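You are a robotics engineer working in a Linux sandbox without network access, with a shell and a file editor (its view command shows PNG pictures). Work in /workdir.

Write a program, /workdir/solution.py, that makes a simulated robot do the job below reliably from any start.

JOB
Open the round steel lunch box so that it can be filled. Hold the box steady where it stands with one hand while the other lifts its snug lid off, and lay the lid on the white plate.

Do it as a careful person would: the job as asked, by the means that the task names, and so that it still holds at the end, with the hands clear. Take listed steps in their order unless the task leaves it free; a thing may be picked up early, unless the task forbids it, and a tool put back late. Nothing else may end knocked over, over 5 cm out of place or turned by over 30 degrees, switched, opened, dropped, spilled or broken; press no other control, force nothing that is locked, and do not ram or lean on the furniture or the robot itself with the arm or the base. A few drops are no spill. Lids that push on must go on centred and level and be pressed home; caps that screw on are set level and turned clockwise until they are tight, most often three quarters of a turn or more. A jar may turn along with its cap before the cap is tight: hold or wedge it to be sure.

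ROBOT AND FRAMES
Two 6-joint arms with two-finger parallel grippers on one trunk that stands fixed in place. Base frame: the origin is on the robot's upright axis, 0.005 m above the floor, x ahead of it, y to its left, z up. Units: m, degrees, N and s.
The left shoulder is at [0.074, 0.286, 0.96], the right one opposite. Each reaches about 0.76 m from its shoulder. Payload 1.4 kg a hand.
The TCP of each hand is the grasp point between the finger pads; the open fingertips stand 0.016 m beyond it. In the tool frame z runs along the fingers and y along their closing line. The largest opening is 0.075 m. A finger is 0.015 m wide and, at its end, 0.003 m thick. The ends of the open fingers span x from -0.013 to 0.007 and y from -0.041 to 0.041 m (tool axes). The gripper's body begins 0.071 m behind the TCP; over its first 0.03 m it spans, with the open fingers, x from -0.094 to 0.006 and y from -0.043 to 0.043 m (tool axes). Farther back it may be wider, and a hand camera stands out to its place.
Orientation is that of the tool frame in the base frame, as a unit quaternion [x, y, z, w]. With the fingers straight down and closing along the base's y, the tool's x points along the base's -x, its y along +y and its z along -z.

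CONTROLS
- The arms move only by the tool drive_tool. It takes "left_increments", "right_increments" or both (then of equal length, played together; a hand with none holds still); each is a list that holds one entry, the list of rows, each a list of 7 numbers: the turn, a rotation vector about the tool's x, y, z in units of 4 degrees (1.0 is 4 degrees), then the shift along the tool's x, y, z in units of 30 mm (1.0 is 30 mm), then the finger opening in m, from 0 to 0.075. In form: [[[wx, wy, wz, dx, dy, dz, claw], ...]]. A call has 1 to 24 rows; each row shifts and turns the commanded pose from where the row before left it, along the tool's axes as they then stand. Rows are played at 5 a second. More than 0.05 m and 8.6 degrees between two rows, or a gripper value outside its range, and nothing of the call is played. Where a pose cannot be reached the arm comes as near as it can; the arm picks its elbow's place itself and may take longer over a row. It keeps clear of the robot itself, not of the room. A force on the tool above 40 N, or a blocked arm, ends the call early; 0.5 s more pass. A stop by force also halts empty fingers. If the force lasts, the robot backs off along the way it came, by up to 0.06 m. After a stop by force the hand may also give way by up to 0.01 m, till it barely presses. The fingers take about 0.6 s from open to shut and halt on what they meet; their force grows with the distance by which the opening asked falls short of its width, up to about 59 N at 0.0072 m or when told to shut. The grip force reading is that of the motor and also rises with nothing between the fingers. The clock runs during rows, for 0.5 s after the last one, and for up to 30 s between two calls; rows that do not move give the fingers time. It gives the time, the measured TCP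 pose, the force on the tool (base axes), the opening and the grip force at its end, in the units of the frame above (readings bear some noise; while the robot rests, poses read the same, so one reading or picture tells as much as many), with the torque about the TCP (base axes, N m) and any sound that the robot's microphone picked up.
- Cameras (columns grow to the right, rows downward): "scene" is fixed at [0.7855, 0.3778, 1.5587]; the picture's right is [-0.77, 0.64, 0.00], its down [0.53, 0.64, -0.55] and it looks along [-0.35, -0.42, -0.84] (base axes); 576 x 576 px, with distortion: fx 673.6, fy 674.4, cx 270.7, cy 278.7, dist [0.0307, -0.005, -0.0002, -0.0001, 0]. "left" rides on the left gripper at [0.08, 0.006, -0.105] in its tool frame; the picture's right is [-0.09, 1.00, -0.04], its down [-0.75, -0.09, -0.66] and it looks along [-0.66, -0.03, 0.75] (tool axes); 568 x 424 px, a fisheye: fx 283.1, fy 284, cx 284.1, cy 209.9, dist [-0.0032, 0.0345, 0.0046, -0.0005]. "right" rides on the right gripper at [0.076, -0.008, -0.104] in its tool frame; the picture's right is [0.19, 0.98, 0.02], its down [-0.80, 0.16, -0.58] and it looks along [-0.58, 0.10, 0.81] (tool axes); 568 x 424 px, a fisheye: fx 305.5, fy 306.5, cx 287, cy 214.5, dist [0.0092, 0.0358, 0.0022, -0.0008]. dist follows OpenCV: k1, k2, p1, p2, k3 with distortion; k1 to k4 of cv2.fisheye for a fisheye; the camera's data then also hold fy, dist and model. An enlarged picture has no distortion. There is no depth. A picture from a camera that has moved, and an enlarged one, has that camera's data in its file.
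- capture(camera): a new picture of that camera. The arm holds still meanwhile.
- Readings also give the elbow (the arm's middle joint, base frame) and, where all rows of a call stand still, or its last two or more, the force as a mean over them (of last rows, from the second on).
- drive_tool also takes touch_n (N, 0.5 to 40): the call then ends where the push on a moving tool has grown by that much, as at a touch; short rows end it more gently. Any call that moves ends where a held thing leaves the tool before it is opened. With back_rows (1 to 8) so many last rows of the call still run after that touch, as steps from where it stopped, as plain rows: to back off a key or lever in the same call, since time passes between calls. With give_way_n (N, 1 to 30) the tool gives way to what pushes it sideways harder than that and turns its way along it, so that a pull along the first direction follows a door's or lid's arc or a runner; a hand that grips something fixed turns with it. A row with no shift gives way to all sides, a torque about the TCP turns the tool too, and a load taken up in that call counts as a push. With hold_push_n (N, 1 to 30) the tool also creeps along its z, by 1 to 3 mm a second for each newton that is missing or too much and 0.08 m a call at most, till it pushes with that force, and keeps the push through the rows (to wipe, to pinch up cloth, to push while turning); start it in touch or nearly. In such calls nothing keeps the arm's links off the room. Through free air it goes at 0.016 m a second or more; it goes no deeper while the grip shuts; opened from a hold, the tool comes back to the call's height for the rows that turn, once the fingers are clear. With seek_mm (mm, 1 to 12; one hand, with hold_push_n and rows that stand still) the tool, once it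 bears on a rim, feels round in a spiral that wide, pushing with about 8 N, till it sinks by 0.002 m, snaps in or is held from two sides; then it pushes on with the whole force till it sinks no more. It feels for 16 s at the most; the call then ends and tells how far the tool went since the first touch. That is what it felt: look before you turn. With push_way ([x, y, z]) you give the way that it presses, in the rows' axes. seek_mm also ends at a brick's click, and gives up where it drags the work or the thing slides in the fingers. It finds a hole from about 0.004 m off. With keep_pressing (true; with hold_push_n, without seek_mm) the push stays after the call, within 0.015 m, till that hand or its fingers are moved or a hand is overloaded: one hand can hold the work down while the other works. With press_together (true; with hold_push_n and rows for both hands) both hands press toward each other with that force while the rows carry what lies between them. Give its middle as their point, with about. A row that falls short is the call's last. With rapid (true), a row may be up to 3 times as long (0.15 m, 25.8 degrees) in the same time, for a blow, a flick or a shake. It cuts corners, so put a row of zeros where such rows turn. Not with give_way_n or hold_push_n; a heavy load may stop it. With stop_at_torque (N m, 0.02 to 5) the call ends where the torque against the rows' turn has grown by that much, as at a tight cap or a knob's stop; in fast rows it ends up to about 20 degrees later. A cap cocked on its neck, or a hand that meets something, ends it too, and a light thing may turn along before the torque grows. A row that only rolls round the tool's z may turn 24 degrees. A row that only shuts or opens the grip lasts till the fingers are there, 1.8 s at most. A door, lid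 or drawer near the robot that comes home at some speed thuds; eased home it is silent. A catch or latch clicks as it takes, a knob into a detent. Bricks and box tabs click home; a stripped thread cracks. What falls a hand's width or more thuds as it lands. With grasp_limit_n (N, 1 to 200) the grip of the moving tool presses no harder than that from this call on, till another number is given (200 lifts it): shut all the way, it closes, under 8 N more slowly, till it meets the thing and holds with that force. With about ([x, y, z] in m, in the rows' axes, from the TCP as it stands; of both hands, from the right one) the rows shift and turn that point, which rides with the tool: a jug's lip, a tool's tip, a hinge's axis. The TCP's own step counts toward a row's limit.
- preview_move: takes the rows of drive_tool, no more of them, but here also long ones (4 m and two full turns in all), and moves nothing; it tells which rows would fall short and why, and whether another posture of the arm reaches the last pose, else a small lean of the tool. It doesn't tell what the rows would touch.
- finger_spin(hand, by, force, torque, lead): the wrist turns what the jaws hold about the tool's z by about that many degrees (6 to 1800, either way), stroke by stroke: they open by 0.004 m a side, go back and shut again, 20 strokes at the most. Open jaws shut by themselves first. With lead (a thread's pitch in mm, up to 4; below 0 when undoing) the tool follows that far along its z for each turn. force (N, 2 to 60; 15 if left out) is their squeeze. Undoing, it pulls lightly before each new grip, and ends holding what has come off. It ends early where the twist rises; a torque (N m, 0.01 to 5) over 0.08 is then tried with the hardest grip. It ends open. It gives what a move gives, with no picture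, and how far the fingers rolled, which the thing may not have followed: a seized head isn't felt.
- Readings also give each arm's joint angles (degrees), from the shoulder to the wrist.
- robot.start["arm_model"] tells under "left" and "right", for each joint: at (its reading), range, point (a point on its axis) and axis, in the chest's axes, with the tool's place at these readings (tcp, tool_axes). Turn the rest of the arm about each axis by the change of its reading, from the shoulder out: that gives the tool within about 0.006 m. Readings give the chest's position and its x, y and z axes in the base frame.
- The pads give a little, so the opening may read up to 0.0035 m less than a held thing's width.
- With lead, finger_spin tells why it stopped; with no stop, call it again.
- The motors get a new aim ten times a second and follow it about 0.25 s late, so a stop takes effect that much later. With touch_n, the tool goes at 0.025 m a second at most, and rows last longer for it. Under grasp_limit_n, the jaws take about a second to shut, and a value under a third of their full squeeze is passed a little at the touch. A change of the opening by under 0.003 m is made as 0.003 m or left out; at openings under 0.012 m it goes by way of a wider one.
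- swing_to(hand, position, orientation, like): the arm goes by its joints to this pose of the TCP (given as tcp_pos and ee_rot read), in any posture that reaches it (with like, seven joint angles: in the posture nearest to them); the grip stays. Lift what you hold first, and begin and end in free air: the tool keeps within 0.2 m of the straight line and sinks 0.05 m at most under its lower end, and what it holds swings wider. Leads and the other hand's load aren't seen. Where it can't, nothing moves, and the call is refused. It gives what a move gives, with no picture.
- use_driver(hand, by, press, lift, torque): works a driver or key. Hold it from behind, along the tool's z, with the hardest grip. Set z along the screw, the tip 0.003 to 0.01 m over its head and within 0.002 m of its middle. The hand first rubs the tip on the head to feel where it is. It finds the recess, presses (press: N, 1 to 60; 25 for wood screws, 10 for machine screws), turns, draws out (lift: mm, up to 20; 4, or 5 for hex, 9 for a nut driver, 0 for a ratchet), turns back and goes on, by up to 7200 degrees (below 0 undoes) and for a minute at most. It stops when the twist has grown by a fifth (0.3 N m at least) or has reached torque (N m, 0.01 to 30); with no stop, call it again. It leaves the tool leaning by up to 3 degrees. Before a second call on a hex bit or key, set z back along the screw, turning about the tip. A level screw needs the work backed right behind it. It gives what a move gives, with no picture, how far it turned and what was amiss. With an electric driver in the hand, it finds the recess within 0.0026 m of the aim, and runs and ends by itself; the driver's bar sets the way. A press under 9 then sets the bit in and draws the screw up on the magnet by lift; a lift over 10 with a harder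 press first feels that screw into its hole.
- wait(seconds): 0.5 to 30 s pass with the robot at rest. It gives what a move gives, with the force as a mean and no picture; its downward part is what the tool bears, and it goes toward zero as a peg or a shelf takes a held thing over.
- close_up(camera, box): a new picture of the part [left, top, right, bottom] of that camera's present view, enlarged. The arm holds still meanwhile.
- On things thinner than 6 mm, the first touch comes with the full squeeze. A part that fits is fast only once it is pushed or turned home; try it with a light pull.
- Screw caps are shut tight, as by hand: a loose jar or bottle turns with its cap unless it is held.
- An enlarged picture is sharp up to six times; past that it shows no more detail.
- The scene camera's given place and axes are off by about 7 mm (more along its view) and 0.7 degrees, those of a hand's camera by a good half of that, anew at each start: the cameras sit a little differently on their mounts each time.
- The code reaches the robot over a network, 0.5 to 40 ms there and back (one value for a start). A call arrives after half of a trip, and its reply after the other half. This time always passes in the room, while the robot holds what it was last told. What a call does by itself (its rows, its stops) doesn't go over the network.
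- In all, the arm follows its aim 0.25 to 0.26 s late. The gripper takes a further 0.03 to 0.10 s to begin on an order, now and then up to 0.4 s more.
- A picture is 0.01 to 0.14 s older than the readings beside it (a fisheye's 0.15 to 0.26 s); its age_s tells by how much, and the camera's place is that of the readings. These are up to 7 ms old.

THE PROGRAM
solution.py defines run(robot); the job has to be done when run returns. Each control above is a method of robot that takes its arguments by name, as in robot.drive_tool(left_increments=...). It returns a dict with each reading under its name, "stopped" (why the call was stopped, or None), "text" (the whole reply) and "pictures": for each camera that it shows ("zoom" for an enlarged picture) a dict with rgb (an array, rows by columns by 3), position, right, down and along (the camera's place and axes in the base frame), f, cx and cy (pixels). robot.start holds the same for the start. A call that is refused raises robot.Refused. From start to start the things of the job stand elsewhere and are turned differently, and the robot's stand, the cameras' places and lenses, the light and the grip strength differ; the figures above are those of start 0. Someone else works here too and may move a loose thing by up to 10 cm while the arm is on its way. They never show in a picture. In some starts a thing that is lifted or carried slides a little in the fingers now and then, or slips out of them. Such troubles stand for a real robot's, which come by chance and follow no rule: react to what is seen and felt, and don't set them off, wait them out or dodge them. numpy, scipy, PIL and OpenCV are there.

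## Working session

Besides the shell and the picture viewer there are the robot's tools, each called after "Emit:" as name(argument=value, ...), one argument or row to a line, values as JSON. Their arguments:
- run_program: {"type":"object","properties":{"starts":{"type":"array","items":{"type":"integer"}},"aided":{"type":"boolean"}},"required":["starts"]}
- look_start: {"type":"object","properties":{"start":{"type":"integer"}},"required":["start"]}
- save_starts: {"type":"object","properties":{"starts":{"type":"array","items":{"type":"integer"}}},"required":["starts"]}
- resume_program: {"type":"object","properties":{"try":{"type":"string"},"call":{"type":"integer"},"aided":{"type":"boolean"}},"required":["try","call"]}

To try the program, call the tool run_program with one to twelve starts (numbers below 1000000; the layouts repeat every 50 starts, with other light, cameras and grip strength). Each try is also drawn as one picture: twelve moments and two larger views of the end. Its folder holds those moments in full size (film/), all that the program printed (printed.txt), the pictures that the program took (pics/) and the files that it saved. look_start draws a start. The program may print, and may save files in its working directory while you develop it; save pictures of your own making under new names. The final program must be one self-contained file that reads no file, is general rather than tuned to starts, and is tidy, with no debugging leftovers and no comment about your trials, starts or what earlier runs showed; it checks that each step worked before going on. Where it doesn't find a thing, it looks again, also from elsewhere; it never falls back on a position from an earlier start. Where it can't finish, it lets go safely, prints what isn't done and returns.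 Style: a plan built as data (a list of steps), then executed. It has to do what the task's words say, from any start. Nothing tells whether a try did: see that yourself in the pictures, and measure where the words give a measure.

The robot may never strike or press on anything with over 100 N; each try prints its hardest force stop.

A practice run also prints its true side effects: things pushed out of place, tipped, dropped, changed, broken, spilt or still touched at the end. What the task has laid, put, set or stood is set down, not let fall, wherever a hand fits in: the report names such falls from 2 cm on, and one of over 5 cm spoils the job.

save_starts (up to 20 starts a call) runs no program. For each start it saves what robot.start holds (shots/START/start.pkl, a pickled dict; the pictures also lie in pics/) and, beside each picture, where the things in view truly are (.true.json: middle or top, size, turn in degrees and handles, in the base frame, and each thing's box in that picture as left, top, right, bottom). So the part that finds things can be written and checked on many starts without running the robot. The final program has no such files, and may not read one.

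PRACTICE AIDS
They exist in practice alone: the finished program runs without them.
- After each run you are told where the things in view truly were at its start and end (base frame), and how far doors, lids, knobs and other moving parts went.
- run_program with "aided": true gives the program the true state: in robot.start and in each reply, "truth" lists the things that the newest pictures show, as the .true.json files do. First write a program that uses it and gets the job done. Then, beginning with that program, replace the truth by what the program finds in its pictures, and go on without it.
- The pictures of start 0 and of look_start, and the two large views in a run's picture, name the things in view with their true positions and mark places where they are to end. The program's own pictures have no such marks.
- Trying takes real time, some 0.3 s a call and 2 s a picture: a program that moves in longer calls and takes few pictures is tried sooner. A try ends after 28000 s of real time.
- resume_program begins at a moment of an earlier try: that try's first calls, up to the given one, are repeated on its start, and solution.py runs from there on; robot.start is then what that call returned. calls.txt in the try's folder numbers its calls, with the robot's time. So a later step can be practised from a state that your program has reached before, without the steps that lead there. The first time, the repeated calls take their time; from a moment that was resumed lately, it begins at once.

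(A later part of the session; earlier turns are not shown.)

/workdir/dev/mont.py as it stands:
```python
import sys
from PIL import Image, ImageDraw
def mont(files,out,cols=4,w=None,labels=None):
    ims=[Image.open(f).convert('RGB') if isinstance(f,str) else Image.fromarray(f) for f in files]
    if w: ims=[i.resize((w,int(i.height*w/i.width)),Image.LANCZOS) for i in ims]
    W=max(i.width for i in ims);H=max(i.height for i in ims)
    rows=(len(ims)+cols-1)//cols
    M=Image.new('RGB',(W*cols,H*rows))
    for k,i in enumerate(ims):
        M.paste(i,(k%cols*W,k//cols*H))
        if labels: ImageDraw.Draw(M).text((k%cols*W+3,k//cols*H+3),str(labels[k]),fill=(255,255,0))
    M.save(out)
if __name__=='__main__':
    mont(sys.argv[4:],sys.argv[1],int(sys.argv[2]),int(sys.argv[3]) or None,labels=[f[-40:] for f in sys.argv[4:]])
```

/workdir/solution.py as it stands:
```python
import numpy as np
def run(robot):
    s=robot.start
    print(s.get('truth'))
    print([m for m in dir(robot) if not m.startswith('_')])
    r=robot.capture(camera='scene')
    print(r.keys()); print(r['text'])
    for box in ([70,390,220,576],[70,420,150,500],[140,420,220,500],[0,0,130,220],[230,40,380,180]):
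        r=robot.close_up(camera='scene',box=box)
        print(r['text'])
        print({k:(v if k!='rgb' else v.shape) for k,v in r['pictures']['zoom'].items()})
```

Emit:
run_program(
  starts=[1],
  aided=true,
)

```text
start 1: the program ran to its end; ended at 0 s after 6 calls; force stops 0; side effects: none; picture: runs/003_start1/film.png
truly, at the start (base frame, m): steel lunch box middle [0.646, -0.147, 0.794], turned 0.0 degrees; snack plate middle [0.557, 0.131, 0.753], turned -5.0 degrees; lunch box lid middle [0.646, -0.147, 0.852], turned 0.0 degrees
truly, at the end (base frame, m): steel lunch box middle [0.646, -0.147, 0.794], turned 0.0 degrees; snack plate middle [0.557, 0.131, 0.753], turned -5.0 degrees; lunch box lid middle [0.646, -0.147, 0.852], turned 0.0 degrees
[{'name': 'steel lunch box', 'centre': [0.646, -0.147, 0.794], 'size': [0.11, 0.11, 0.1], 'yaw': 0.0, 'tilt': 0, 'foot_top_z': [0.744, 0.844]}, {'name': 'snack plate', 'centre': [0.557, 0.131, 0.753], 'size': [0.21, 0.2, 0.019], 'yaw': -5.0, 'tilt': 0, 'foot_top_z': [0.744, 0.763]}, {'name': 'lunch box lid', 'centre': [0.646, -0.147, 0.852], 'size': [0.114, 0.114, 0.014], 'yaw': 0.0, 'tilt': 0, 'foot_top_z': [0.845, 0.859]}]
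['Refused', 'start']
dict_keys(['stopped', 'text', 'taken', 'truth', 'pictures'])
taken
3.11 times; it has an f, cx and cy of its own
{'position': array([ 1.1691, -0.0993,  1.3274]), 'right': array([0.164 , 0.9865, 0.    ]), 'down': array([ 0.5233, -0.087 , -0.8477]), 'along': array([-0.8362,  0.139 , -0.5305]), 'f': 2343.1, 'cx': 722.2, 'cy': -282.4, 'age_s': 0.092, 'rgb': (576, 576, 3)}
7.21 times; it has an f, cx and cy of its own
{'position': array([ 1.1691, -0.0993,  1.3274]), 'right': array([0.164 , 0.9865, 0.    ]), 'down': array([ 0.5233, -0.087 , -0.8477]), 'along': array([-0.8362,  0.139 , -0.5305]), 'f': 5439.5, 'cx': 1548.1, 'cy': -871.0, 'age_s': 0.108, 'rgb': (576, 576, 3)}
7.20 times; it has an f, cx and cy of its own
{'position': array([ 1.1691, -0.0993,  1.3274]), 'right': array([0.164 , 0.9865, 0.    ]), 'down': array([ 0.5233, -0.087 , -0.8477]), 'along': array([-0.8362,  0.139 , -0.5305]), 'f': 5433.8, 'cx': 1043.8, 'cy': -870.4, 'age_s': 0.092, 'rgb': (576, 576, 3)}
2.63 times; it has an f, cx and cy of its own
{'position': array([ 1.1691, -0.0993,  1.3274]), 'right': array([0.164 , 0.9865, 0.    ]), 'down': array([ 0.5233, -0.087 , -0.8477]), 'along': array([-0.8362,  0.139 , -0.5305]), 'f': 1984.4, 'cx': 789.6, 'cy': 782.8, 'age_s': 0.109, 'rgb': (576, 576, 3)}
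3.84 times; it has an f, cx and cy of its own
{'position': array([ 1.1691, -0.0993,  1.3274]), 'right': array([0.164 , 0.9865, 0.    ]), 'down': array([ 0.5233, -0.087 , -0.8477]), 'along': array([-0.8362,  0.139 , -0.5305]), 'f': 2898.2, 'cx': 211.0, 'cy': 1011.7, 'age_s': 0.092, 'rgb': (576, 576, 3)}
```

```bash
cd /workdir; ls -R runs/003_start1; python3 dev/mont.py dev/m1.png 3 0 runs/003_start1/pics/*zoom*.png
```

```text
runs/003_start1:
calls.txt
film
film.png
pics
printed.txt
solution.py

runs/003_start1/film:
00_0s.png
01_0s.png
02_0s.png
03_0s.png
04_0s.png
05_0s.png
06_0s.png
07_0s.png
08_0s.png
09_0s.png
10_0s.png
11_0s.png

runs/003_start1/pics:
000_left.json
000_left.png
000_right.json
000_right.png
000_scene.json
000_scene.png
001_scene.json
001_scene.png
002_zoom.json
002_zoom.png
003_zoom.json
003_zoom.png
004_zoom.json
004_zoom.png
005_zoom.json
005_zoom.png
006_zoom.json
006_zoom.png
```

View /workdir/dev/m1.png

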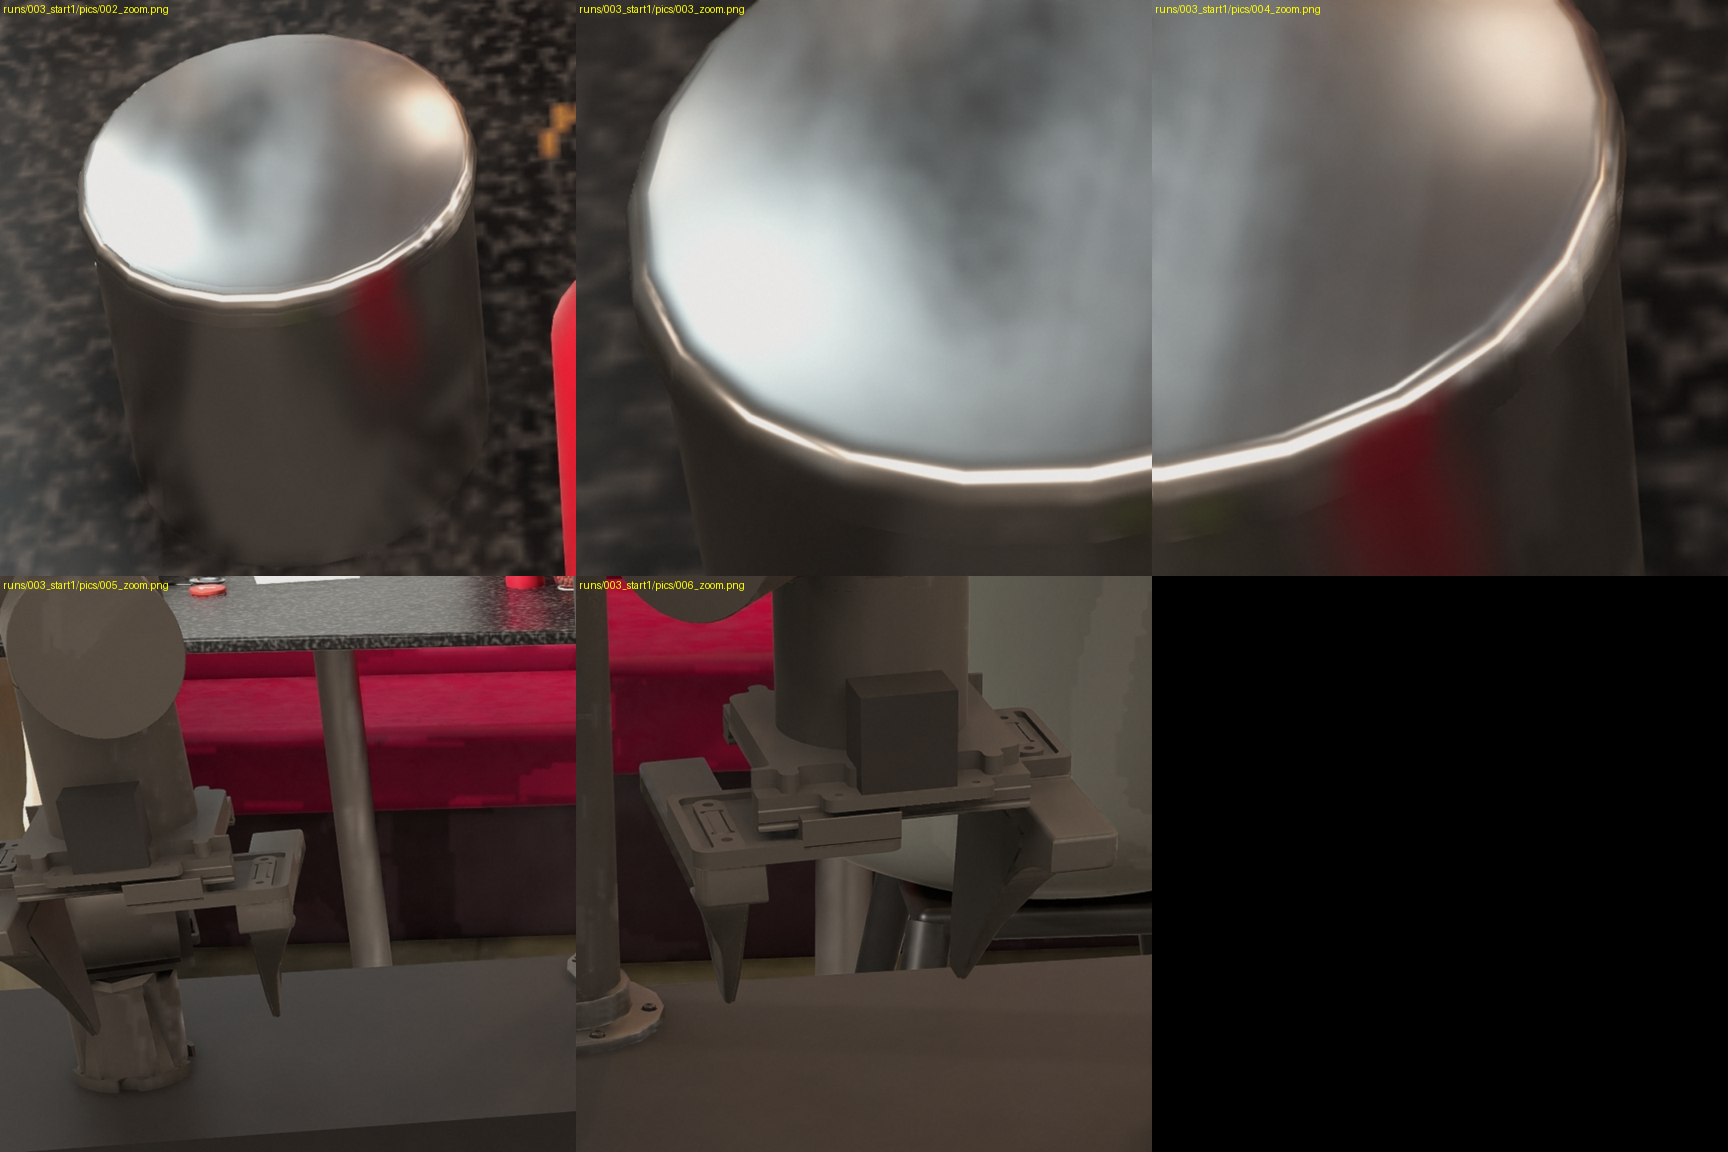

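View /workdir/runs/003_start1/film.png

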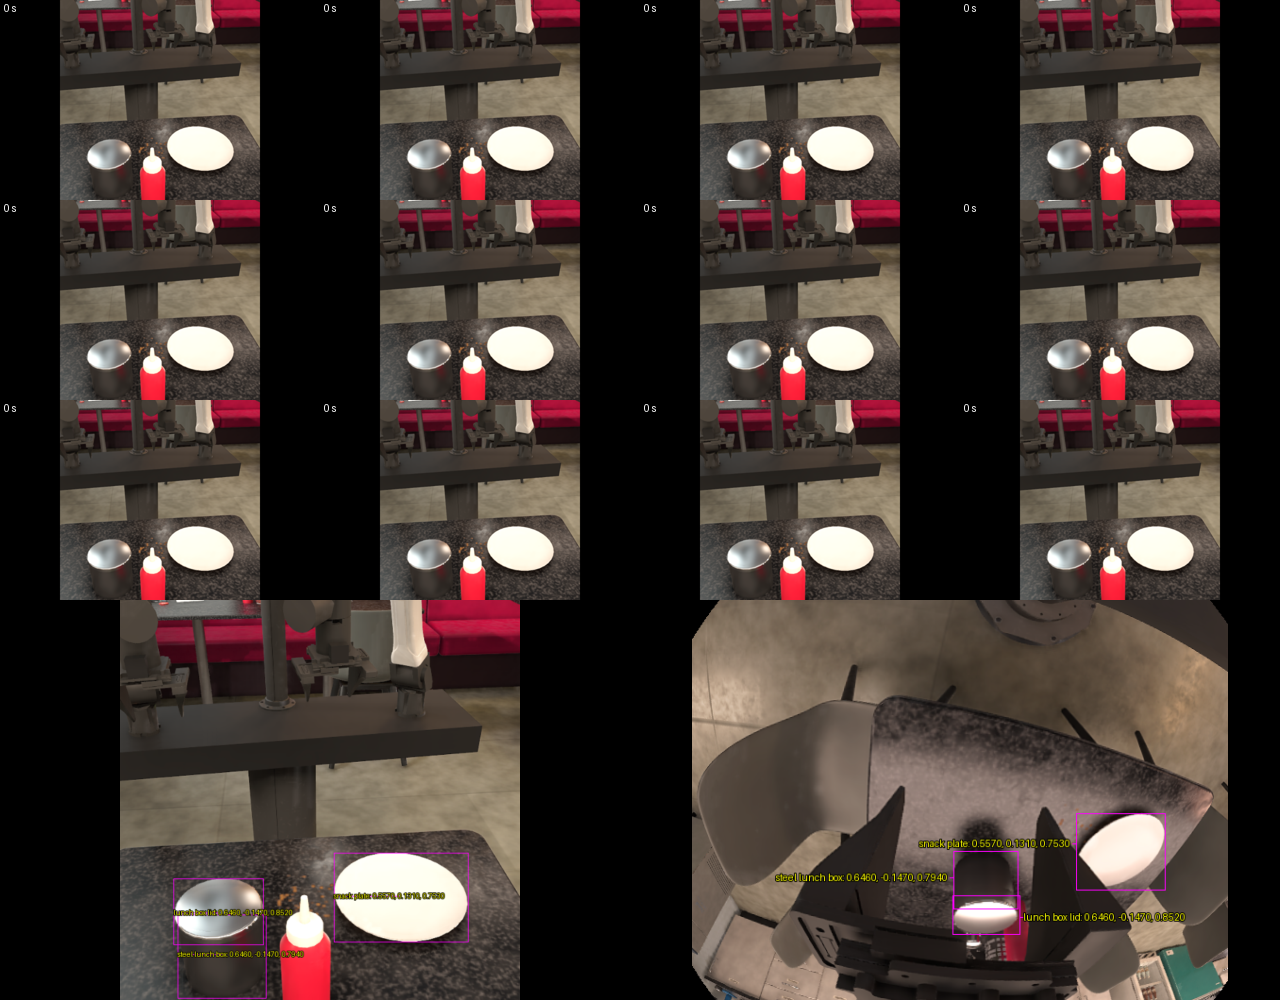

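```bash
cd /workdir; cat > dev/lib.py <<'E'
import numpy as np, cv2, pickle
from scipy.spatial.transform import Rotation as Rot
from scipy.optimize import least_squares
np.set_printoptions(precision=4, suppress=True, linewidth=160)
UP=np.array([0,0,1.0])
def unit(v): v=np.asarray(v,float); return v/np.linalg.norm(v)
def heading(a): a=np.radians(a); return np.array([np.cos(a),np.sin(a),0])
def tool_axes(yaw,pitch,roll=0):
    """z along heading yaw, pitched down; roll 0: camera underneath, closing line level"""
    z=heading(yaw)*np.cos(np.radians(pitch))-UP*np.sin(np.radians(pitch))
    y=heading(yaw+90)
    return np.column_stack([np.cross(y,z),y,z])@Rot.from_euler('z',roll,degrees=True).as_matrix()
class Kin:
    def __init__(s,start,hand):
        m=start['arm_model'][hand]; k=[0,1,3,4,5,6]; s.k=k
        C=np.array(start['chest axes']).T; c=np.array(start['chest position'])
        s.at=np.array(m['at'])[k]; s.rng=np.array(m['range'])[k]
        s.pt=np.array(m['point'])[k]@C.T+c; s.ax=np.array([unit(a) for a in np.array(m['axis'])[k]@C.T])
        s.tcp=C@np.array(m['tcp'])+c; s.R=Rot.from_matrix(C@np.array(m['tool_axes']).T).as_matrix()
    def fk(s,q,full=False):
        R=np.eye(3);t=np.zeros(3);P=[];A=[]
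        Rs=Rot.from_rotvec(s.ax*np.radians(np.asarray(q)-s.at)[:,None]).as_matrix()
        for Ri,p,a in zip(Rs,s.pt,s.ax):
            P.append(R@p+t);A.append(R@a)
            t=R@(p-Ri@p)+t;R=R@Ri
        if full: return R@s.tcp+t,R@s.R,np.array(P),np.array(A)
        return R@s.tcp+t,R@s.R
    def ik(s,p,R,q0=None,margin=2):
        q=np.array(s.at if q0 is None else q0,float)
        for i in range(60):
            pp,RR,P,A=s.fk(q,True)
            e=np.r_[p-pp,0.2*Rot.from_matrix(R@RR.T).as_rotvec()]
            if np.linalg.norm(e)<1e-4: break
            J=np.vstack([np.cross(A,pp-P).T,0.2*A.T])
            d=np.degrees(np.linalg.solve(J.T@J+2e-4*np.eye(6),J.T@e))
            d*=min(1,20/np.abs(d).max())
            q=np.clip(q+d,s.rng[:,0]+margin,s.rng[:,1]-margin)
        return q,np.linalg.norm(e)
class Bot:
    def __init__(s,robot):
        s.robot=robot; s.last=robot.start; s.truth={}
        s.note(robot.start)
        s.cmd={h:s.pose(h) for h in('left','right')}
        s.claw={h:min(0.075,robot.start[h+'_grip_width']) for h in('left','right')}
        s.log=[]
    def note(s,r):
        if 'left_tcp_pos' in r or 'right_tcp_pos' in r: s.last={**s.last,**r}
        for t in r.get('truth') or []: s.truth[t['name']]=t
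        return r
    def pose(s,h): return np.array(s.last[h+'_tcp_pos']),Rot.from_quat(s.last[h+'_ee_rot']).as_matrix()
    def rows(s,h,p=None,R=None,claw=None,step=0.03,turn=6,n=None,hold=0):
        p0,R0=s.cmd[h]; p=p0 if p is None else np.asarray(p,float); R=R0 if R is None else R
        c0=s.claw[h]; claw=c0 if claw is None else claw
        w=Rot.from_matrix(R0.T@R).as_rotvec()
        if n is None: n=int(max(1,np.ceil(np.linalg.norm(p-p0)/step),np.ceil(np.degrees(np.linalg.norm(w))/turn)))
        out=[]
        for i in range(n):
            Ri=R0@Rot.from_rotvec(w*i/n).as_matrix()
            out.append([*(np.degrees(w)/n/4),*(Ri.T@(p-p0)/n/0.03),c0+(claw-c0)*(i+1)/n])
        out+=[[0]*6+[claw]]*hold
        s.cmd[h]=(p,R); s.claw[h]=claw
        return [[float(x) for x in r[:6]]+[float(np.clip(r[6],0,0.075))] for r in out]
    def play(s,rows,**kw):
        n=max(len(r) for r in rows.values())
        rows={h:r+[[0]*6+[r[-1][6]]]*(n-len(r)) for h,r in rows.items()}
        for i in range(0,n,24):
            r=s.note(s.robot.drive_tool(**{h+'_increments':[v[i:i+24]] for h,v in rows.items()},**kw))
            if r['stopped']: print('STOPPED',r['stopped']); break
        return r
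    def move(s,h,p=None,R=None,claw=None,step=0.03,turn=6,n=None,hold=0,tag='',**kw):
        r=s.play({h:s.rows(h,p,R,claw,step,turn,n,hold)},**kw)
        if tag is not None: s.show(h,tag)
        return r
    def show(s,h,tag=''):
        p,R=s.pose(h);pc,Rc=s.cmd[h];L=s.last
        print(f"{tag} {h[0]} t={L['clock']:.1f} p={p} err={np.round((p-pc)*1000,1)} rot={np.round(np.degrees(Rot.from_matrix(R@Rc.T).as_rotvec()),1)} F={L[h+'_contact_force']} w={L[h+'_grip_width']} g={L[h+'_grip_force']}")
    def snap(s,cam,box=None,tag=''):
        r=s.note(s.robot.capture(camera=cam) if box is None else s.robot.close_up(camera=cam,box=[int(b) for b in box]))
        pic=list(r['pictures'].values())[0]
        s.log.append(dict(tag=tag,cam=cam,pic=pic,truth=dict(s.truth),read={k:v for k,v in s.last.items() if k not in('pictures','text','truth')}))
        return pic
    def things(s,tag=''):
        print('   ',tag,' | '.join(f"{n.split()[-1]} {t['centre']} yaw {t['yaw']} tilt {t['tilt']}" for n,t in s.truth.items() if 'lunch' in n))
    def save(s): pickle.dump(s.log,open('log.pkl','wb'))
def project(pic,P):
    P=np.asarray(P,float); d=P-pic['position']
    x,y,z=d@pic['right'],d@pic['down'],d@pic['along']
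    k=pic.get('dist'); m=pic.get('model')
    if m=='fisheye':
        r=np.hypot(x,y)+1e-12; t=np.arctan2(r,z); t2=t*t
        g=t*(1+t2*(k[0]+t2*(k[1]+t2*(k[2]+t2*k[3]))))/r; u,v=x*g,y*g
    else:
        u,v=x/z,y/z
        if k is not None:
            r2=u*u+v*v; g=1+r2*(k[0]+r2*(k[1]+r2*k[4]))
            u,v=u*g+2*k[2]*u*v+k[3]*(r2+2*u*u),v*g+k[2]*(r2+2*v*v)+2*k[3]*u*v
    return np.stack([pic['f']*u+pic['cx'],pic.get('fy',pic['f'])*v+pic['cy']],-1)
def zoom_on(b,cam,pic,P,rad,tag=''):
    c=project(pic,P); r=rad*pic['f']/np.linalg.norm(P-pic['position']); H,W=pic['rgb'].shape[:2]
    r=min(r,H/2-1); c=np.clip(c,r,[W-r,H-r])
    return b.snap(cam,[c[0]-r,c[1]-r,c[0]+r,c[1]+r],tag)
E
cat > dev/e1.py <<'E'
def run(robot):
    b=Bot(robot); S=robot.start['pictures']['scene']
    box=np.array(b.truth['steel lunch box']['centre']); top=box+[0,0,0.05]
    yr=np.degrees(np.arctan2(box[1]+0.3,box[0]-0.06))+15
    yl=np.degrees(np.arctan2(box[1]-0.3,box[0]-0.06))-15
    r=b.move('left',b.cmd['left'][0]+[0.1,0.1,0.02]); print(r['text'],r.keys(),r['pictures'].keys())
    for i in range(2): b.move('left',hold=2,tag='still')
    b.move('left',top-heading(yl)*0.13+[0,0,0.1],tool_axes(yl,10,-90))
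    b.move('left',top-heading(yl)*0.11+[0,0,0.0],tool_axes(yl,0,-90))
    for i in range(2): b.move('left',hold=2,tag='still')
    print(b.last['left_joint angles'])
    pic=b.snap('left'); zoom_on(b,'left',pic,top,0.075)
    d=unit(np.cross(top-pic['position'],UP))
    zoom_on(b,'left',pic,top+d*0.055,0.025); zoom_on(b,'left',pic,top-d*0.055,0.025)
    b.move('right',box-heading(yr)*0.12+[0,0,0.15],tool_axes(yr,30))
    b.move('right',box-heading(yr)*0.09+[0,0,0.03],tool_axes(yr,30))
    print(b.last['right_joint angles'])
    b.snap('right'); b.snap('left'); b.snap('scene'); zoom_on(b,'scene',S,top-[0.05,0,0],0.18)
    b.save()
E
cat dev/lib.py dev/e1.py > solution.py
```

```text
(no output)
```

Emit:
run_program(
  starts=[0],
  aided=true,
)

```text
start 0: the program ran to its end; ended at 16 s after 17 calls; force stops 0; side effects: none; picture: runs/004_start0/film.png
truly, at the start (base frame, m): steel lunch box middle [0.601, -0.083, 0.79], turned -58.0 degrees; snack plate middle [0.572, 0.115, 0.749], turned -5.0 degrees; lunch box lid middle [0.601, -0.083, 0.848], turned -58.0 degrees
truly, at the end (base frame, m): steel lunch box middle [0.601, -0.083, 0.79], turned -58.0 degrees; snack plate middle [0.572, 0.115, 0.749], turned -5.0 degrees; lunch box lid middle [0.601, -0.083, 0.848], turned -58.0 degrees; ketchup bottle middle [0.832, -0.095, 0.82], turned 19.0 degrees; nozzle cap middle [0.832, -0.095, 0.927], turned 19.0 degrees; jar cap middle [0.875, -0.168, 0.813], turned 170.0 degrees; oregano jar middle [0.875, -0.168, 0.771], turned 170.0 degrees; jar cap middle [0.893, 0.005, 0.813], turned 48.0 degrees; chilli flakes jar middle [0.893, 0.005, 0.771], turned 48.0 degrees; spoon middle [0.943, -0.104, 0.823], turned -134.0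 degrees; fork middle [0.954, -0.057, 0.824], turned 106.0 degrees; cutlery holder middle [0.962, -0.084, 0.797], turned -34.0 degrees
 l t=1.6 p=[0.3662 0.1625 1.0142] err=[-0.8  3.  -2.3] rot=[ 0.1 -0.5  0.2] F=[-5.8, 1.4, -4.7] w=0.0751 g=0.0
clock: 1.6
left_tcp_pos: [0.3662, 0.1625, 1.0142]
left_ee_rot: [0.0, 1.0, 0.002, 0.007]
left_contact_force: [-5.8, 1.4, -4.7]
left_wrist_torque: [-0.01, -0.07, 0.03]
left_grip_width: 0.0751
left_grip_force: 0.0
left_joint angles: [21.7, 23.9, 0.0, 67.6, 87.8, 90.5, 21.7]
left_elbow: [0.1781, 0.2528, 1.2011]
right_tcp_pos: [0.2854, -0.1731, 0.9958]
right_ee_rot: [0.001, 1.0, 0.003, -0.001]
right_contact_force: [0.8, -0.6, 0.1]
right_wrist_torque: [0.05, -0.01, 0.0]
right_grip_width: 0.0751
right_grip_force: 0.1
right_joint angles: [25.1, 5.5, 0.0, 95.2, 79.2, 89.7, 25.2]
right_elbow: [0.1008, -0.2809, 1.223]
left joints allow a turn about the tool's z of: [0.0, -100.0]
chest position: [-0.0001, -0.0, 0.96]
chest axes: [[1.0, 0.0, 0.0], [0.0, 1.0, 0.0], [0.0, 0.0, 1.0]] dict_keys(['stopped', 'text', 'clock', 'left_tcp_pos', 'left_ee_rot', 'left_contact_force', 'left_wrist_torque', 'left_grip_width', 'left_grip_force', 'left_joint angles', 'left_elbow', 'right_tcp_pos', 'right_ee_rot', 'right_contact_force', 'right_wrist_torque', 'right_grip_width', 'right_grip_force', 'right_joint angles', 'right_elbow', "left joints allow a turn about the tool's z of", 'chest position', 'chest axes', 'truth', 'pictures']) dict_keys([])
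still l t=2.7 p=[0.3663 0.1626 1.0142] err=[-0.7  3.1 -2.3] rot=[ 0.2 -0.6  0.3] F=[-4.8, 1.4, -2.3] w=0.0751 g=0.1
still l t=3.9 p=[0.3663 0.1626 1.0142] err=[-0.7  3.1 -2.3] rot=[ 0.2 -0.6  0.3] F=[-4.3, 1.4, -2.3] w=0.0751 g=0.0
 l t=7.4 p=[0.5201 0.0196 0.9451] err=[2.1 2.6 5.1] rot=[-0.1 -0.6  0.2] F=[1.1, 1.1, 2.5] w=0.0751 g=0.0
 l t=8.7 p=[0.5297 0.0042 0.8406] err=[-1.   2.6  0.6] rot=[ 0.3 -0.1  0.2] F=[-2.3, 2.0, 4.6] w=0.0751 g=0.0
still l t=9.9 p=[0.5296 0.0043 0.8405] err=[-1.1  2.7  0.5] rot=[0.3 0.  0.2] F=[-1.8, 0.9, 3.2] w=0.0751 g=0.1
still l t=11.0 p=[0.5296 0.0043 0.8405] err=[-1.1  2.7  0.5] rot=[0.3 0.  0.2] F=[-2.1, 2.2, 2.7] w=0.0751 g=0.1
[19.4, 63.6, 0.0, 109.1, -82.4, 59.3, 89.6]
 r t=14.2 p=[ 0.504  -0.1542  0.9445] err=[-1.   0.8  4.5] rot=[-0.2 -0.4 -0.3] F=[-2.1, 1.4, 2.2] w=0.0751 g=0.0
 r t=15.7 p=[ 0.5258 -0.1392  0.8223] err=[-3.2 -2.2  2.3] rot=[-0.4  0.4  0.3] F=[-2.3, -0.6, 1.7] w=0.0751 g=0.1
[13.4, 32.4, 0.0, 123.0, -32.6, 69.9, -12.7]
```

```bash
cd /workdir; ls runs/004_start0 runs/004_start0/pics; python3 dev/mont.py dev/m1.png 3 0 $(ls runs/004_start0/pics/*.png | grep -v 000_)
```

```text
runs/004_start0:
calls.txt
film
film.png
log.pkl
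pics
printed.txt
solution.py

runs/004_start0/pics:
000_left.json
000_left.png
000_right.json
000_right.png
000_scene.json
000_scene.png
009_left.json
009_left.png
010_zoom.json
010_zoom.png
011_zoom.json
011_zoom.png
012_zoom.json
012_zoom.png
016_right.json
016_right.png
017_left.json
017_left.png
018_scene.json
018_scene.png
019_zoom.json
019_zoom.png
```

View /workdir/dev/m1.png

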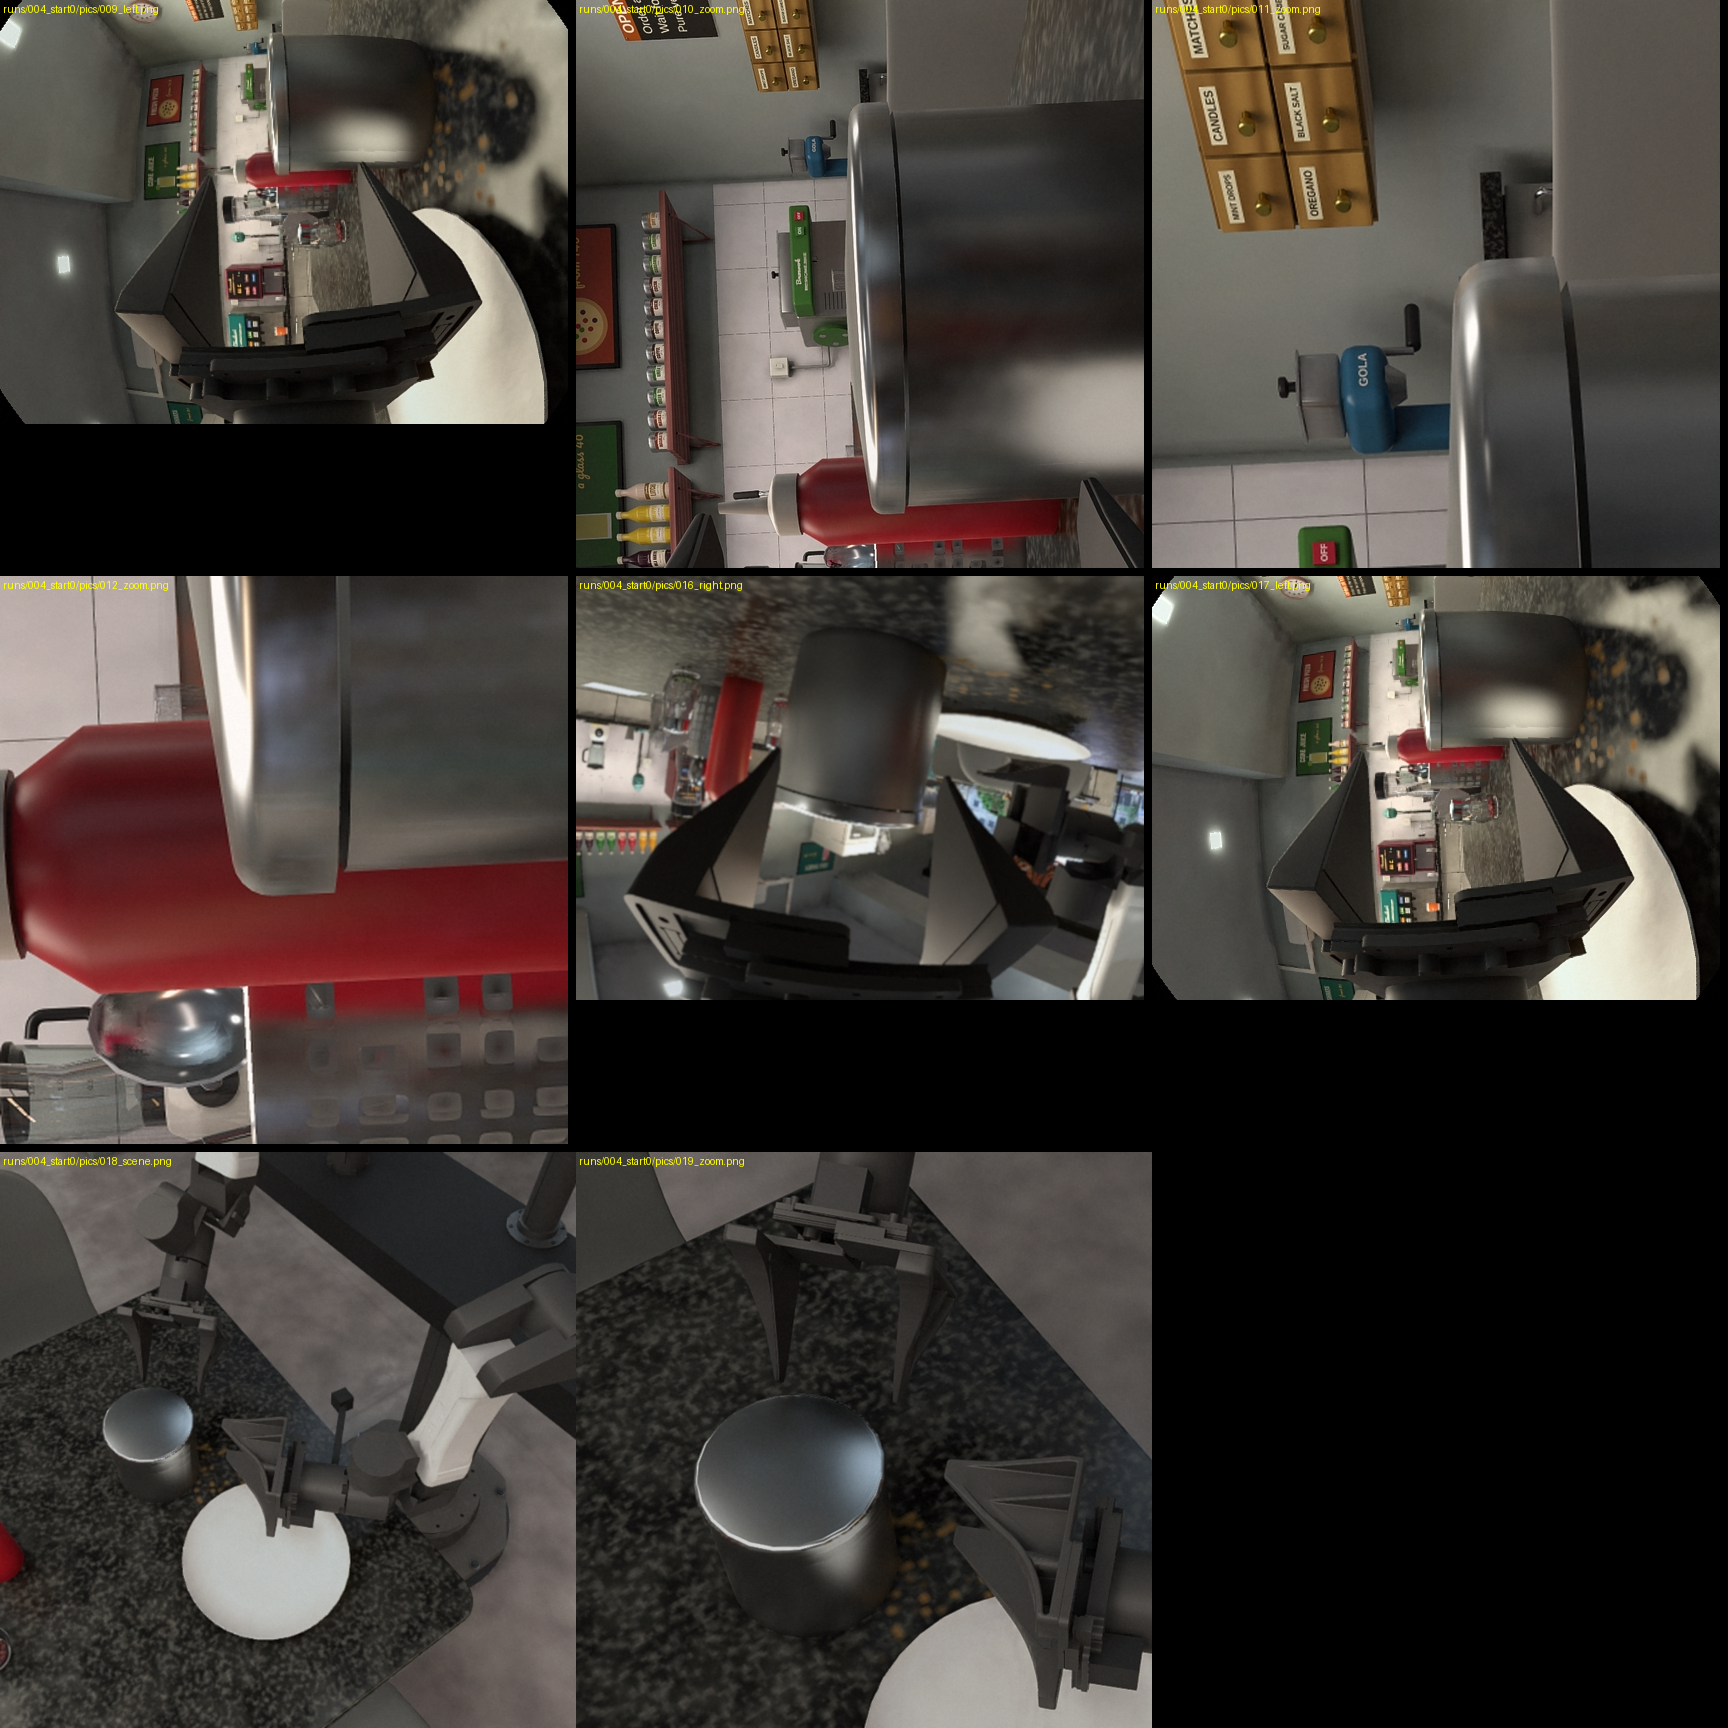

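```bash
cd /workdir; cat > dev/e2.py <<'E'
def run(robot):
    b=Bot(robot); S=robot.start['pictures']['scene']
    box=np.array(b.truth['steel lunch box']['centre']); top=box+[0,0,0.05]
    yr=np.degrees(np.arctan2(box[1]+0.3,box[0]-0.06))+0
    R=tool_axes(yr,30)
    def at(d,dz=0): return box-heading(yr)*d+[0,0,0.01+dz]-R[:,2]*0.016
    b.move('right',at(0.1,0.1),R)
    b.move('right',at(0.07),R)
    b.snap('right')
    for d in (0.045,0.038,0.03,0.022):
        b.move('right',at(d),R,step=0.003,tag=str(d)); b.snap('right'); b.things()
    zoom_on(b,'scene',S,top-[0.03,0,0.03],0.13)
    for c in (0.072,0.069,0.066,0.06,0.05):
        b.move('right',claw=c,hold=2,tag=str(c)); b.snap('right'); b.things()
    b.move('right',at(0.022,0.02),R,step=0.003,tag='lift'); b.snap('right'); b.things()
    zoom_on(b,'scene',S,top-[0.03,0,0.03],0.13)
    b.save()
E
cat dev/lib.py dev/e2.py > solution.py
```

```text
(no output)
```

Emit:
run_program(
  starts=[0],
  aided=true,
)

```text
start 0: the program ran to its end; ended at 18 s after 25 calls; force stops 0; side effects: tiffin is still touched; picture: runs/005_start0/film.png
truly, at the start (base frame, m): steel lunch box middle [0.601, -0.083, 0.79], turned -58.0 degrees; snack plate middle [0.572, 0.115, 0.749], turned -5.0 degrees; lunch box lid middle [0.601, -0.083, 0.848], turned -58.0 degrees
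truly, at the end (base frame, m): steel lunch box middle [0.62, -0.072, 0.79], turned -64.0 degrees; snack plate middle [0.572, 0.115, 0.749], turned -5.0 degrees; lunch box lid middle [0.62, -0.072, 0.848], turned -64.0 degrees; ketchup bottle middle [0.832, -0.095, 0.82], turned 19.0 degrees; nozzle cap middle [0.832, -0.095, 0.927], turned 19.0 degrees; jar cap middle [0.875, -0.168, 0.813], turned 170.0 degrees; oregano jar middle [0.875, -0.168, 0.771], turned 170.0 degrees; jar cap middle [0.893, 0.005, 0.813], turned 48.0 degrees; chilli flakes jar middle [0.893, 0.005, 0.771], turned 48.0 degrees; spoon middle [0.943, -0.104, 0.823], turned -134.0 degrees; cutlery holder middle [0.962, -0.084, 0.797], turned -34.0 degrees
 r t=2.8 p=[ 0.4961 -0.1245  0.9135] err=[0.8 0.9 5.5] rot=[ 0.3 -0.3 -0.2] F=[0.3, -0.3, 2.9] w=0.0751 g=0.2
 r t=4.1 p=[ 0.5201 -0.1142  0.81  ] err=[-3.1  0.   2. ] rot=[ 0.1  0.3 -0.2] F=[-4.1, -0.1, 3.6] w=0.0751 g=0.0
0.045 r t=6.5 p=[ 0.5454 -0.1033  0.8125] err=[-1.   1.6  4.5] rot=[ 0.3 -0.5 -0.1] F=[-5.8, -1.6, 3.5] w=0.0751 g=0.0
     box [0.601, -0.083, 0.79] yaw -58.0 tilt 0 | lid [0.601, -0.083, 0.848] yaw -58.0 tilt 0
0.038 r t=7.7 p=[ 0.5514 -0.1021  0.812 ] err=[-1.5  0.2  4. ] rot=[ 0.3 -0.3 -0.2] F=[-5.2, -2.2, 0.5] w=0.0751 g=0.0
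     box [0.601, -0.083, 0.79] yaw -58.0 tilt 0 | lid [0.601, -0.083, 0.848] yaw -58.0 tilt 0
0.03 r t=8.9 p=[ 0.5573 -0.0995  0.8088] err=[-3.  -0.2  0.8] rot=[ 0.1  0.1 -0.1] F=[-4.4, -2.5, 1.3] w=0.0751 g=0.0
     box [0.607, -0.08, 0.79] yaw -59.0 tilt 0 | lid [0.607, -0.08, 0.848] yaw -59.0 tilt 0
0.022 r t=10.1 p=[ 0.5644 -0.0962  0.8085] err=[-3.3  0.1  0.5] rot=[0.1 0.3 0. ] F=[-3.7, -2.4, 0.9] w=0.0751 g=0.0
     box [0.613, -0.077, 0.79] yaw -61.0 tilt 0 | lid [0.613, -0.077, 0.848] yaw -61.0 tilt 0
0.072 r t=11.3 p=[ 0.5646 -0.0967  0.8081] err=[-3.1 -0.4  0.1] rot=[-0.1  0.4  0.1] F=[-4.4, -2.0, 1.6] w=0.072 g=0.7
     box [0.614, -0.076, 0.79] yaw -61.0 tilt 0 | lid [0.614, -0.076, 0.848] yaw -61.0 tilt 0
0.069 r t=12.5 p=[ 0.5649 -0.0968  0.8077] err=[-2.8 -0.5 -0.3] rot=[-0.   0.4 -0. ] F=[-3.9, -1.1, 1.4] w=0.0689 g=0.3
     box [0.615, -0.075, 0.79] yaw -62.0 tilt 0 | lid [0.615, -0.075, 0.848] yaw -62.0 tilt 0
0.066 r t=13.7 p=[ 0.5647 -0.0965  0.8077] err=[-3.  -0.2 -0.3] rot=[-0.1  0.4 -0.1] F=[-4.1, -1.1, 2.0] w=0.0661 g=0.2
     box [0.616, -0.075, 0.79] yaw -62.0 tilt 0 | lid [0.616, -0.075, 0.848] yaw -62.0 tilt 0
0.06 r t=14.9 p=[ 0.5642 -0.0962  0.8079] err=[-3.5  0.1 -0.1] rot=[-0.2  0.4  0. ] F=[-3.4, -2.2, 1.6] w=0.0601 g=0.1
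     box [0.618, -0.073, 0.79] yaw -63.0 tilt 0 | lid [0.618, -0.073, 0.848] yaw -63.0 tilt 0
0.05 r t=16.3 p=[ 0.564  -0.0967  0.8067] err=[-3.7 -0.4 -1.3] rot=[-0.2  0.6  0.2] F=[-3.0, -1.3, 0.3] w=0.05 g=0.1
     box [0.62, -0.072, 0.79] yaw -64.0 tilt 0 | lid [0.62, -0.072, 0.848] yaw -64.0 tilt 0
lift r t=18.3 p=[ 0.564  -0.096   0.8178] err=[ -3.7   0.3 -10.2] rot=[-0.3  0.8  0.1] F=[-0.5, -0.4, -2.2] w=0.05 g=0.1
     box [0.62, -0.072, 0.79] yaw -64.0 tilt 0 | lid [0.62, -0.072, 0.848] yaw -64.0 tilt 0
```

```bash
cd /workdir; cat > dev/reach.py <<'E'
from lib import *
import json
st=pickle.load(open('../shots/0/start.pkl','rb'))
K={h:Kin(st,h) for h in('left','right')}
for s in range(30):
    T={}
    for c in('scene','left','right'):
        for t in json.load(open(f'../shots/{s}/pics/000_{c}.true.json'))['things']: T[t['name']]=t['centre']
    d=pickle.load(open(f'../shots/{s}/start.pkl','rb'))
    print(s,T['steel lunch box'],T['snack plate'][:2],T.get('nozzle cap',[])[:2],'cam',d['pictures']['scene']['position'].round(2),d['pictures']['scene']['f'], np.round(d['left_tcp_pos'],2),np.round(d['right_tcp_pos'],2))
for box in ([0.717,-0.053],[0.665,0.055],[0.646,-0.147],[0.601,-0.083],[0.507,0.0]):
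    c=np.array([*box,0.84]); print(box)
    for h,roll,d,sg in(('left',-90,0.055,-1),('left',90,0.055,-1),('right',0,0.04,1)):
        for pitch in (0,20,40,60):
            ok=[]
            for y in range(0,150,5):
                R=tool_axes(sg*y,pitch,roll); p=c-heading(sg*y)*d-R[:,2]*0.016
                q,e=K[h].ik(p,R,[20,50,90,-30,70,-roll])
                if e<1e-3: ok.append(y)
            print('  ',h,roll,pitch,(ok[0],ok[-1]) if ok else None,end='')
        print()
E
cd dev; python3 reach.py
```

```text
0 [0.601, -0.083, 0.79] [0.572, 0.115] [] cam [0.79 0.38 1.56] 673.6 [0.27 0.06 1.  ] [ 0.29 -0.17  1.  ]
1 [0.646, -0.147, 0.794] [0.557, 0.131] [] cam [ 1.17 -0.1   1.33] 754.3 [0.27 0.06 1.  ] [ 0.32 -0.23  1.  ]
2 [0.672, 0.019, 0.786] [0.542, 0.228] [] cam [0.62 0.67 1.44] 666.1 [0.3  0.14 0.99] [ 0.31 -0.14  1.  ]
3 [0.62, -0.035, 0.791] [0.53, 0.22] [0.736, 0.103] cam [ 1.31 -0.3   1.61] 777.3 [0.31 0.12 1.  ] [ 0.3  -0.14  1.  ]
4 [0.634, -0.073, 0.802] [0.559, 0.134] [] cam [ 0.61 -0.46  1.58] 792.9 [0.26 0.1  1.01] [ 0.32 -0.22  1.01]
5 [0.705, -0.054, 0.805] [0.565, 0.212] [] cam [ 0.54 -0.5   1.48] 785.1 [0.31 0.13 1.01] [ 0.29 -0.16  1.01]
6 [0.61, -0.032, 0.797] [0.562, 0.249] [] cam [ 1.05 -0.24  1.41] 599.8 [0.26 0.07 1.  ] [ 0.29 -0.16  1.  ]
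7 [0.533, 0.045, 0.804] [0.491, 0.248] [] cam [0.86 0.46 1.51] 620.0 [0.29 0.16 1.01] [ 0.26 -0.09  1.01]
8 [0.53, -0.096, 0.79] [0.51, 0.142] [0.696, -0.027] cam [0.91 0.17 1.53] 672.4 [0.26 0.08 1.  ] [ 0.29 -0.16  1.03]
9 [0.665, 0.055, 0.803] [0.555, 0.229] [] cam [1.03 0.18 1.5 ] 769.6 [0.3  0.15 1.01] [ 0.25 -0.1   1.01]
10 [0.548, -0.039, 0.792] [0.579, 0.159] [] cam [ 0.92 -0.29  1.5 ] 661.3 [0.26 0.07 1.  ] [ 0.29 -0.16  1.  ]
11 [0.717, -0.053, 0.799] [0.614, 0.139] [] cam [ 1.33 -0.21  1.71] 800.8 [0.31 0.13 1.01] [ 0.3  -0.15  1.01]
12 [0.566, -0.014, 0.79] [0.559, 0.218] [] cam [1.08 0.01 1.43] 770.8 [0.26 0.08 1.  ] [ 0.31 -0.13  1.  ]
13 [0.622, -0.061, 0.8] [0.528, 0.182] [] cam [ 0.83 -0.42  1.45] 680.7 [0.26 0.09 1.01] [ 0.3  -0.15  1.01]
14 [0.58, -0.152, 0.804] [0.563, 0.105] [] cam [1.01 0.33 1.41] 629.5 [0.27 0.02 1.01] [ 0.28 -0.18  1.01]
15 [0.61, -0.019, 0.788] [0.558, 0.171] [] cam [1.01 0.42 1.38] 653.7 [0.31 0.12 0.99] [ 0.3  -0.15  0.99]
16 [0.507, 0.003, 0.803] [0.491, 0.203] [] cam [1.36 0.38 1.48] 785.1 [0.25 0.11 1.03] [ 0.26 -0.09  1.01]
17 [0.601, 0.026, 0.792] [0.506, 0.243] [] cam [ 0.81 -0.2   1.57] 792.9 [0.31 0.12 1.  ] [ 0.31 -0.12  1.  ]
18 [0.613, 0.069, 0.803] [0.498, 0.242] [0.713, 0.116] cam [ 0.86 -0.34  1.4 ] 690.8 [0.28 0.18 1.01] [ 0.26 -0.09  1.01]
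19 [0.656, -0.114, 0.795] [0.575, 0.103] [] cam [ 0.83 -0.7   1.77] 792.9 [0.27 0.04 1.  ] [ 0.33 -0.22  1.  ]
20 [0.675, 0.049, 0.794] [0.548, 0.28] [] cam [ 0.96 -0.4   1.33] 613.3 [0.29 0.17 1.  ] [ 0.31 -0.13  1.  ]
21 [0.576, -0.021, 0.789] [0.585, 0.207] [] cam [1.11 0.08 1.44] 774.6 [0.3  0.15 1.  ] [ 0.31 -0.13  1.  ]
22 [0.688, -0.039, 0.791] [0.506, 0.218] [0.726, 0.071] cam [ 0.61 -0.46  1.46] 777.3 [0.31 0.12 1.  ] [ 0.31 -0.13  1.  ]
23 [0.653, -0.073, 0.79] [0.581, 0.138] [] cam [0.69 0.48 1.53] 678.3 [0.31 0.11 1.  ] [ 0.3  -0.15  1.02]
24 [0.581, -0.051, 0.791] [0.536, 0.197] [] cam [ 1.03 -0.25  1.36] 689.5 [0.27 0.06 1.  ] [ 0.31 -0.14  1.  ]
25 [0.572, -0.128, 0.79] [0.544, 0.14] [] cam [ 1.33 -0.36  1.61] 792.9 [0.26 0.07 1.  ] [ 0.3  -0.25  1.  ]
26 [0.662, 0.012, 0.796] [0.573, 0.247] [] cam [ 1.11 -0.04  1.4 ] 722.1 [0.31 0.12 1.  ] [ 0.25 -0.1   1.03]
27 [0.594, -0.021, 0.794] [0.548, 0.227] [] cam [0.98 0.52 1.88] 792.9 [0.31 0.13 1.  ] [ 0.29 -0.16  1.  ]
28 [0.542, 0.027, 0.788] [0.539, 0.241] [] cam [ 0.79 -0.31  1.54] 808.8 [0.29 0.17 0.99] [ 0.3  -0.15  1.  ]
29 [0.602, 0.03, 0.79] [0.5, 0.21] [] cam [ 0.49 -0.33  1.54] 792.9 [0.29 0.15 1.  ] [ 0.26 -0.07  1.  ]
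[0.717, -0.053]
   left -90 0 (0, 60)   left -90 20 (0, 60)   left -90 40 (0, 45)   left -90 60 None
   left 90 0 (0, 80)   left 90 20 (0, 70)   left 90 40 (10, 55)   left 90 60 None
   right 0 0 (0, 75)   right 0 20 (0, 70)   right 0 40 (0, 50)   right 0 60 None
[0.665, 0.055]
   left -90 0 (0, 75)   left -90 20 (0, 70)   left -90 40 (0, 65)   left -90 60 (0, 50)
   left 90 0 (0, 85)   left 90 20 (0, 60)   left 90 40 (0, 50)   left 90 60 (0, 45)
   right 0 0 (0, 85)   right 0 20 (0, 80)   right 0 40 (0, 60)   right 0 60 None
[0.646, -0.147]
   left -90 0 (0, 70)   left -90 20 (0, 70)   left -90 40 (10, 60)   left -90 60 None
   left 90 0 (5, 90)   left 90 20 (5, 80)   left 90 40 (15, 65)   left 90 60 None
   right 0 0 (0, 75)   right 0 20 (0, 80)   right 0 40 (0, 75)   right 0 60 (0, 60)
[0.601, -0.083]
   left -90 0 (0, 85)   left -90 20 (0, 85)   left -90 40 (5, 75)   left -90 60 (10, 60)
   left 90 0 (0, 100)   left 90 20 (0, 75)   left 90 40 (0, 65)   left 90 60 (15, 60)
   right 0 0 (0, 85)   right 0 20 (0, 90)   right 0 40 (0, 85)   right 0 60 (0, 75)
[0.507, 0.0]
   left -90 0 (70, 90)   left -90 20 (0, 95)   left -90 40 (10, 95)   left -90 60 (10, 95)
   left 90 0 (90, 90)   left 90 20 (0, 70)   left 90 40 (0, 60)   left 90 60 (0, 55)
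   right 0 0 (70, 95)   right 0 20 (0, 105)   right 0 40 (0, 105)   right 0 60 (0, 105)
```

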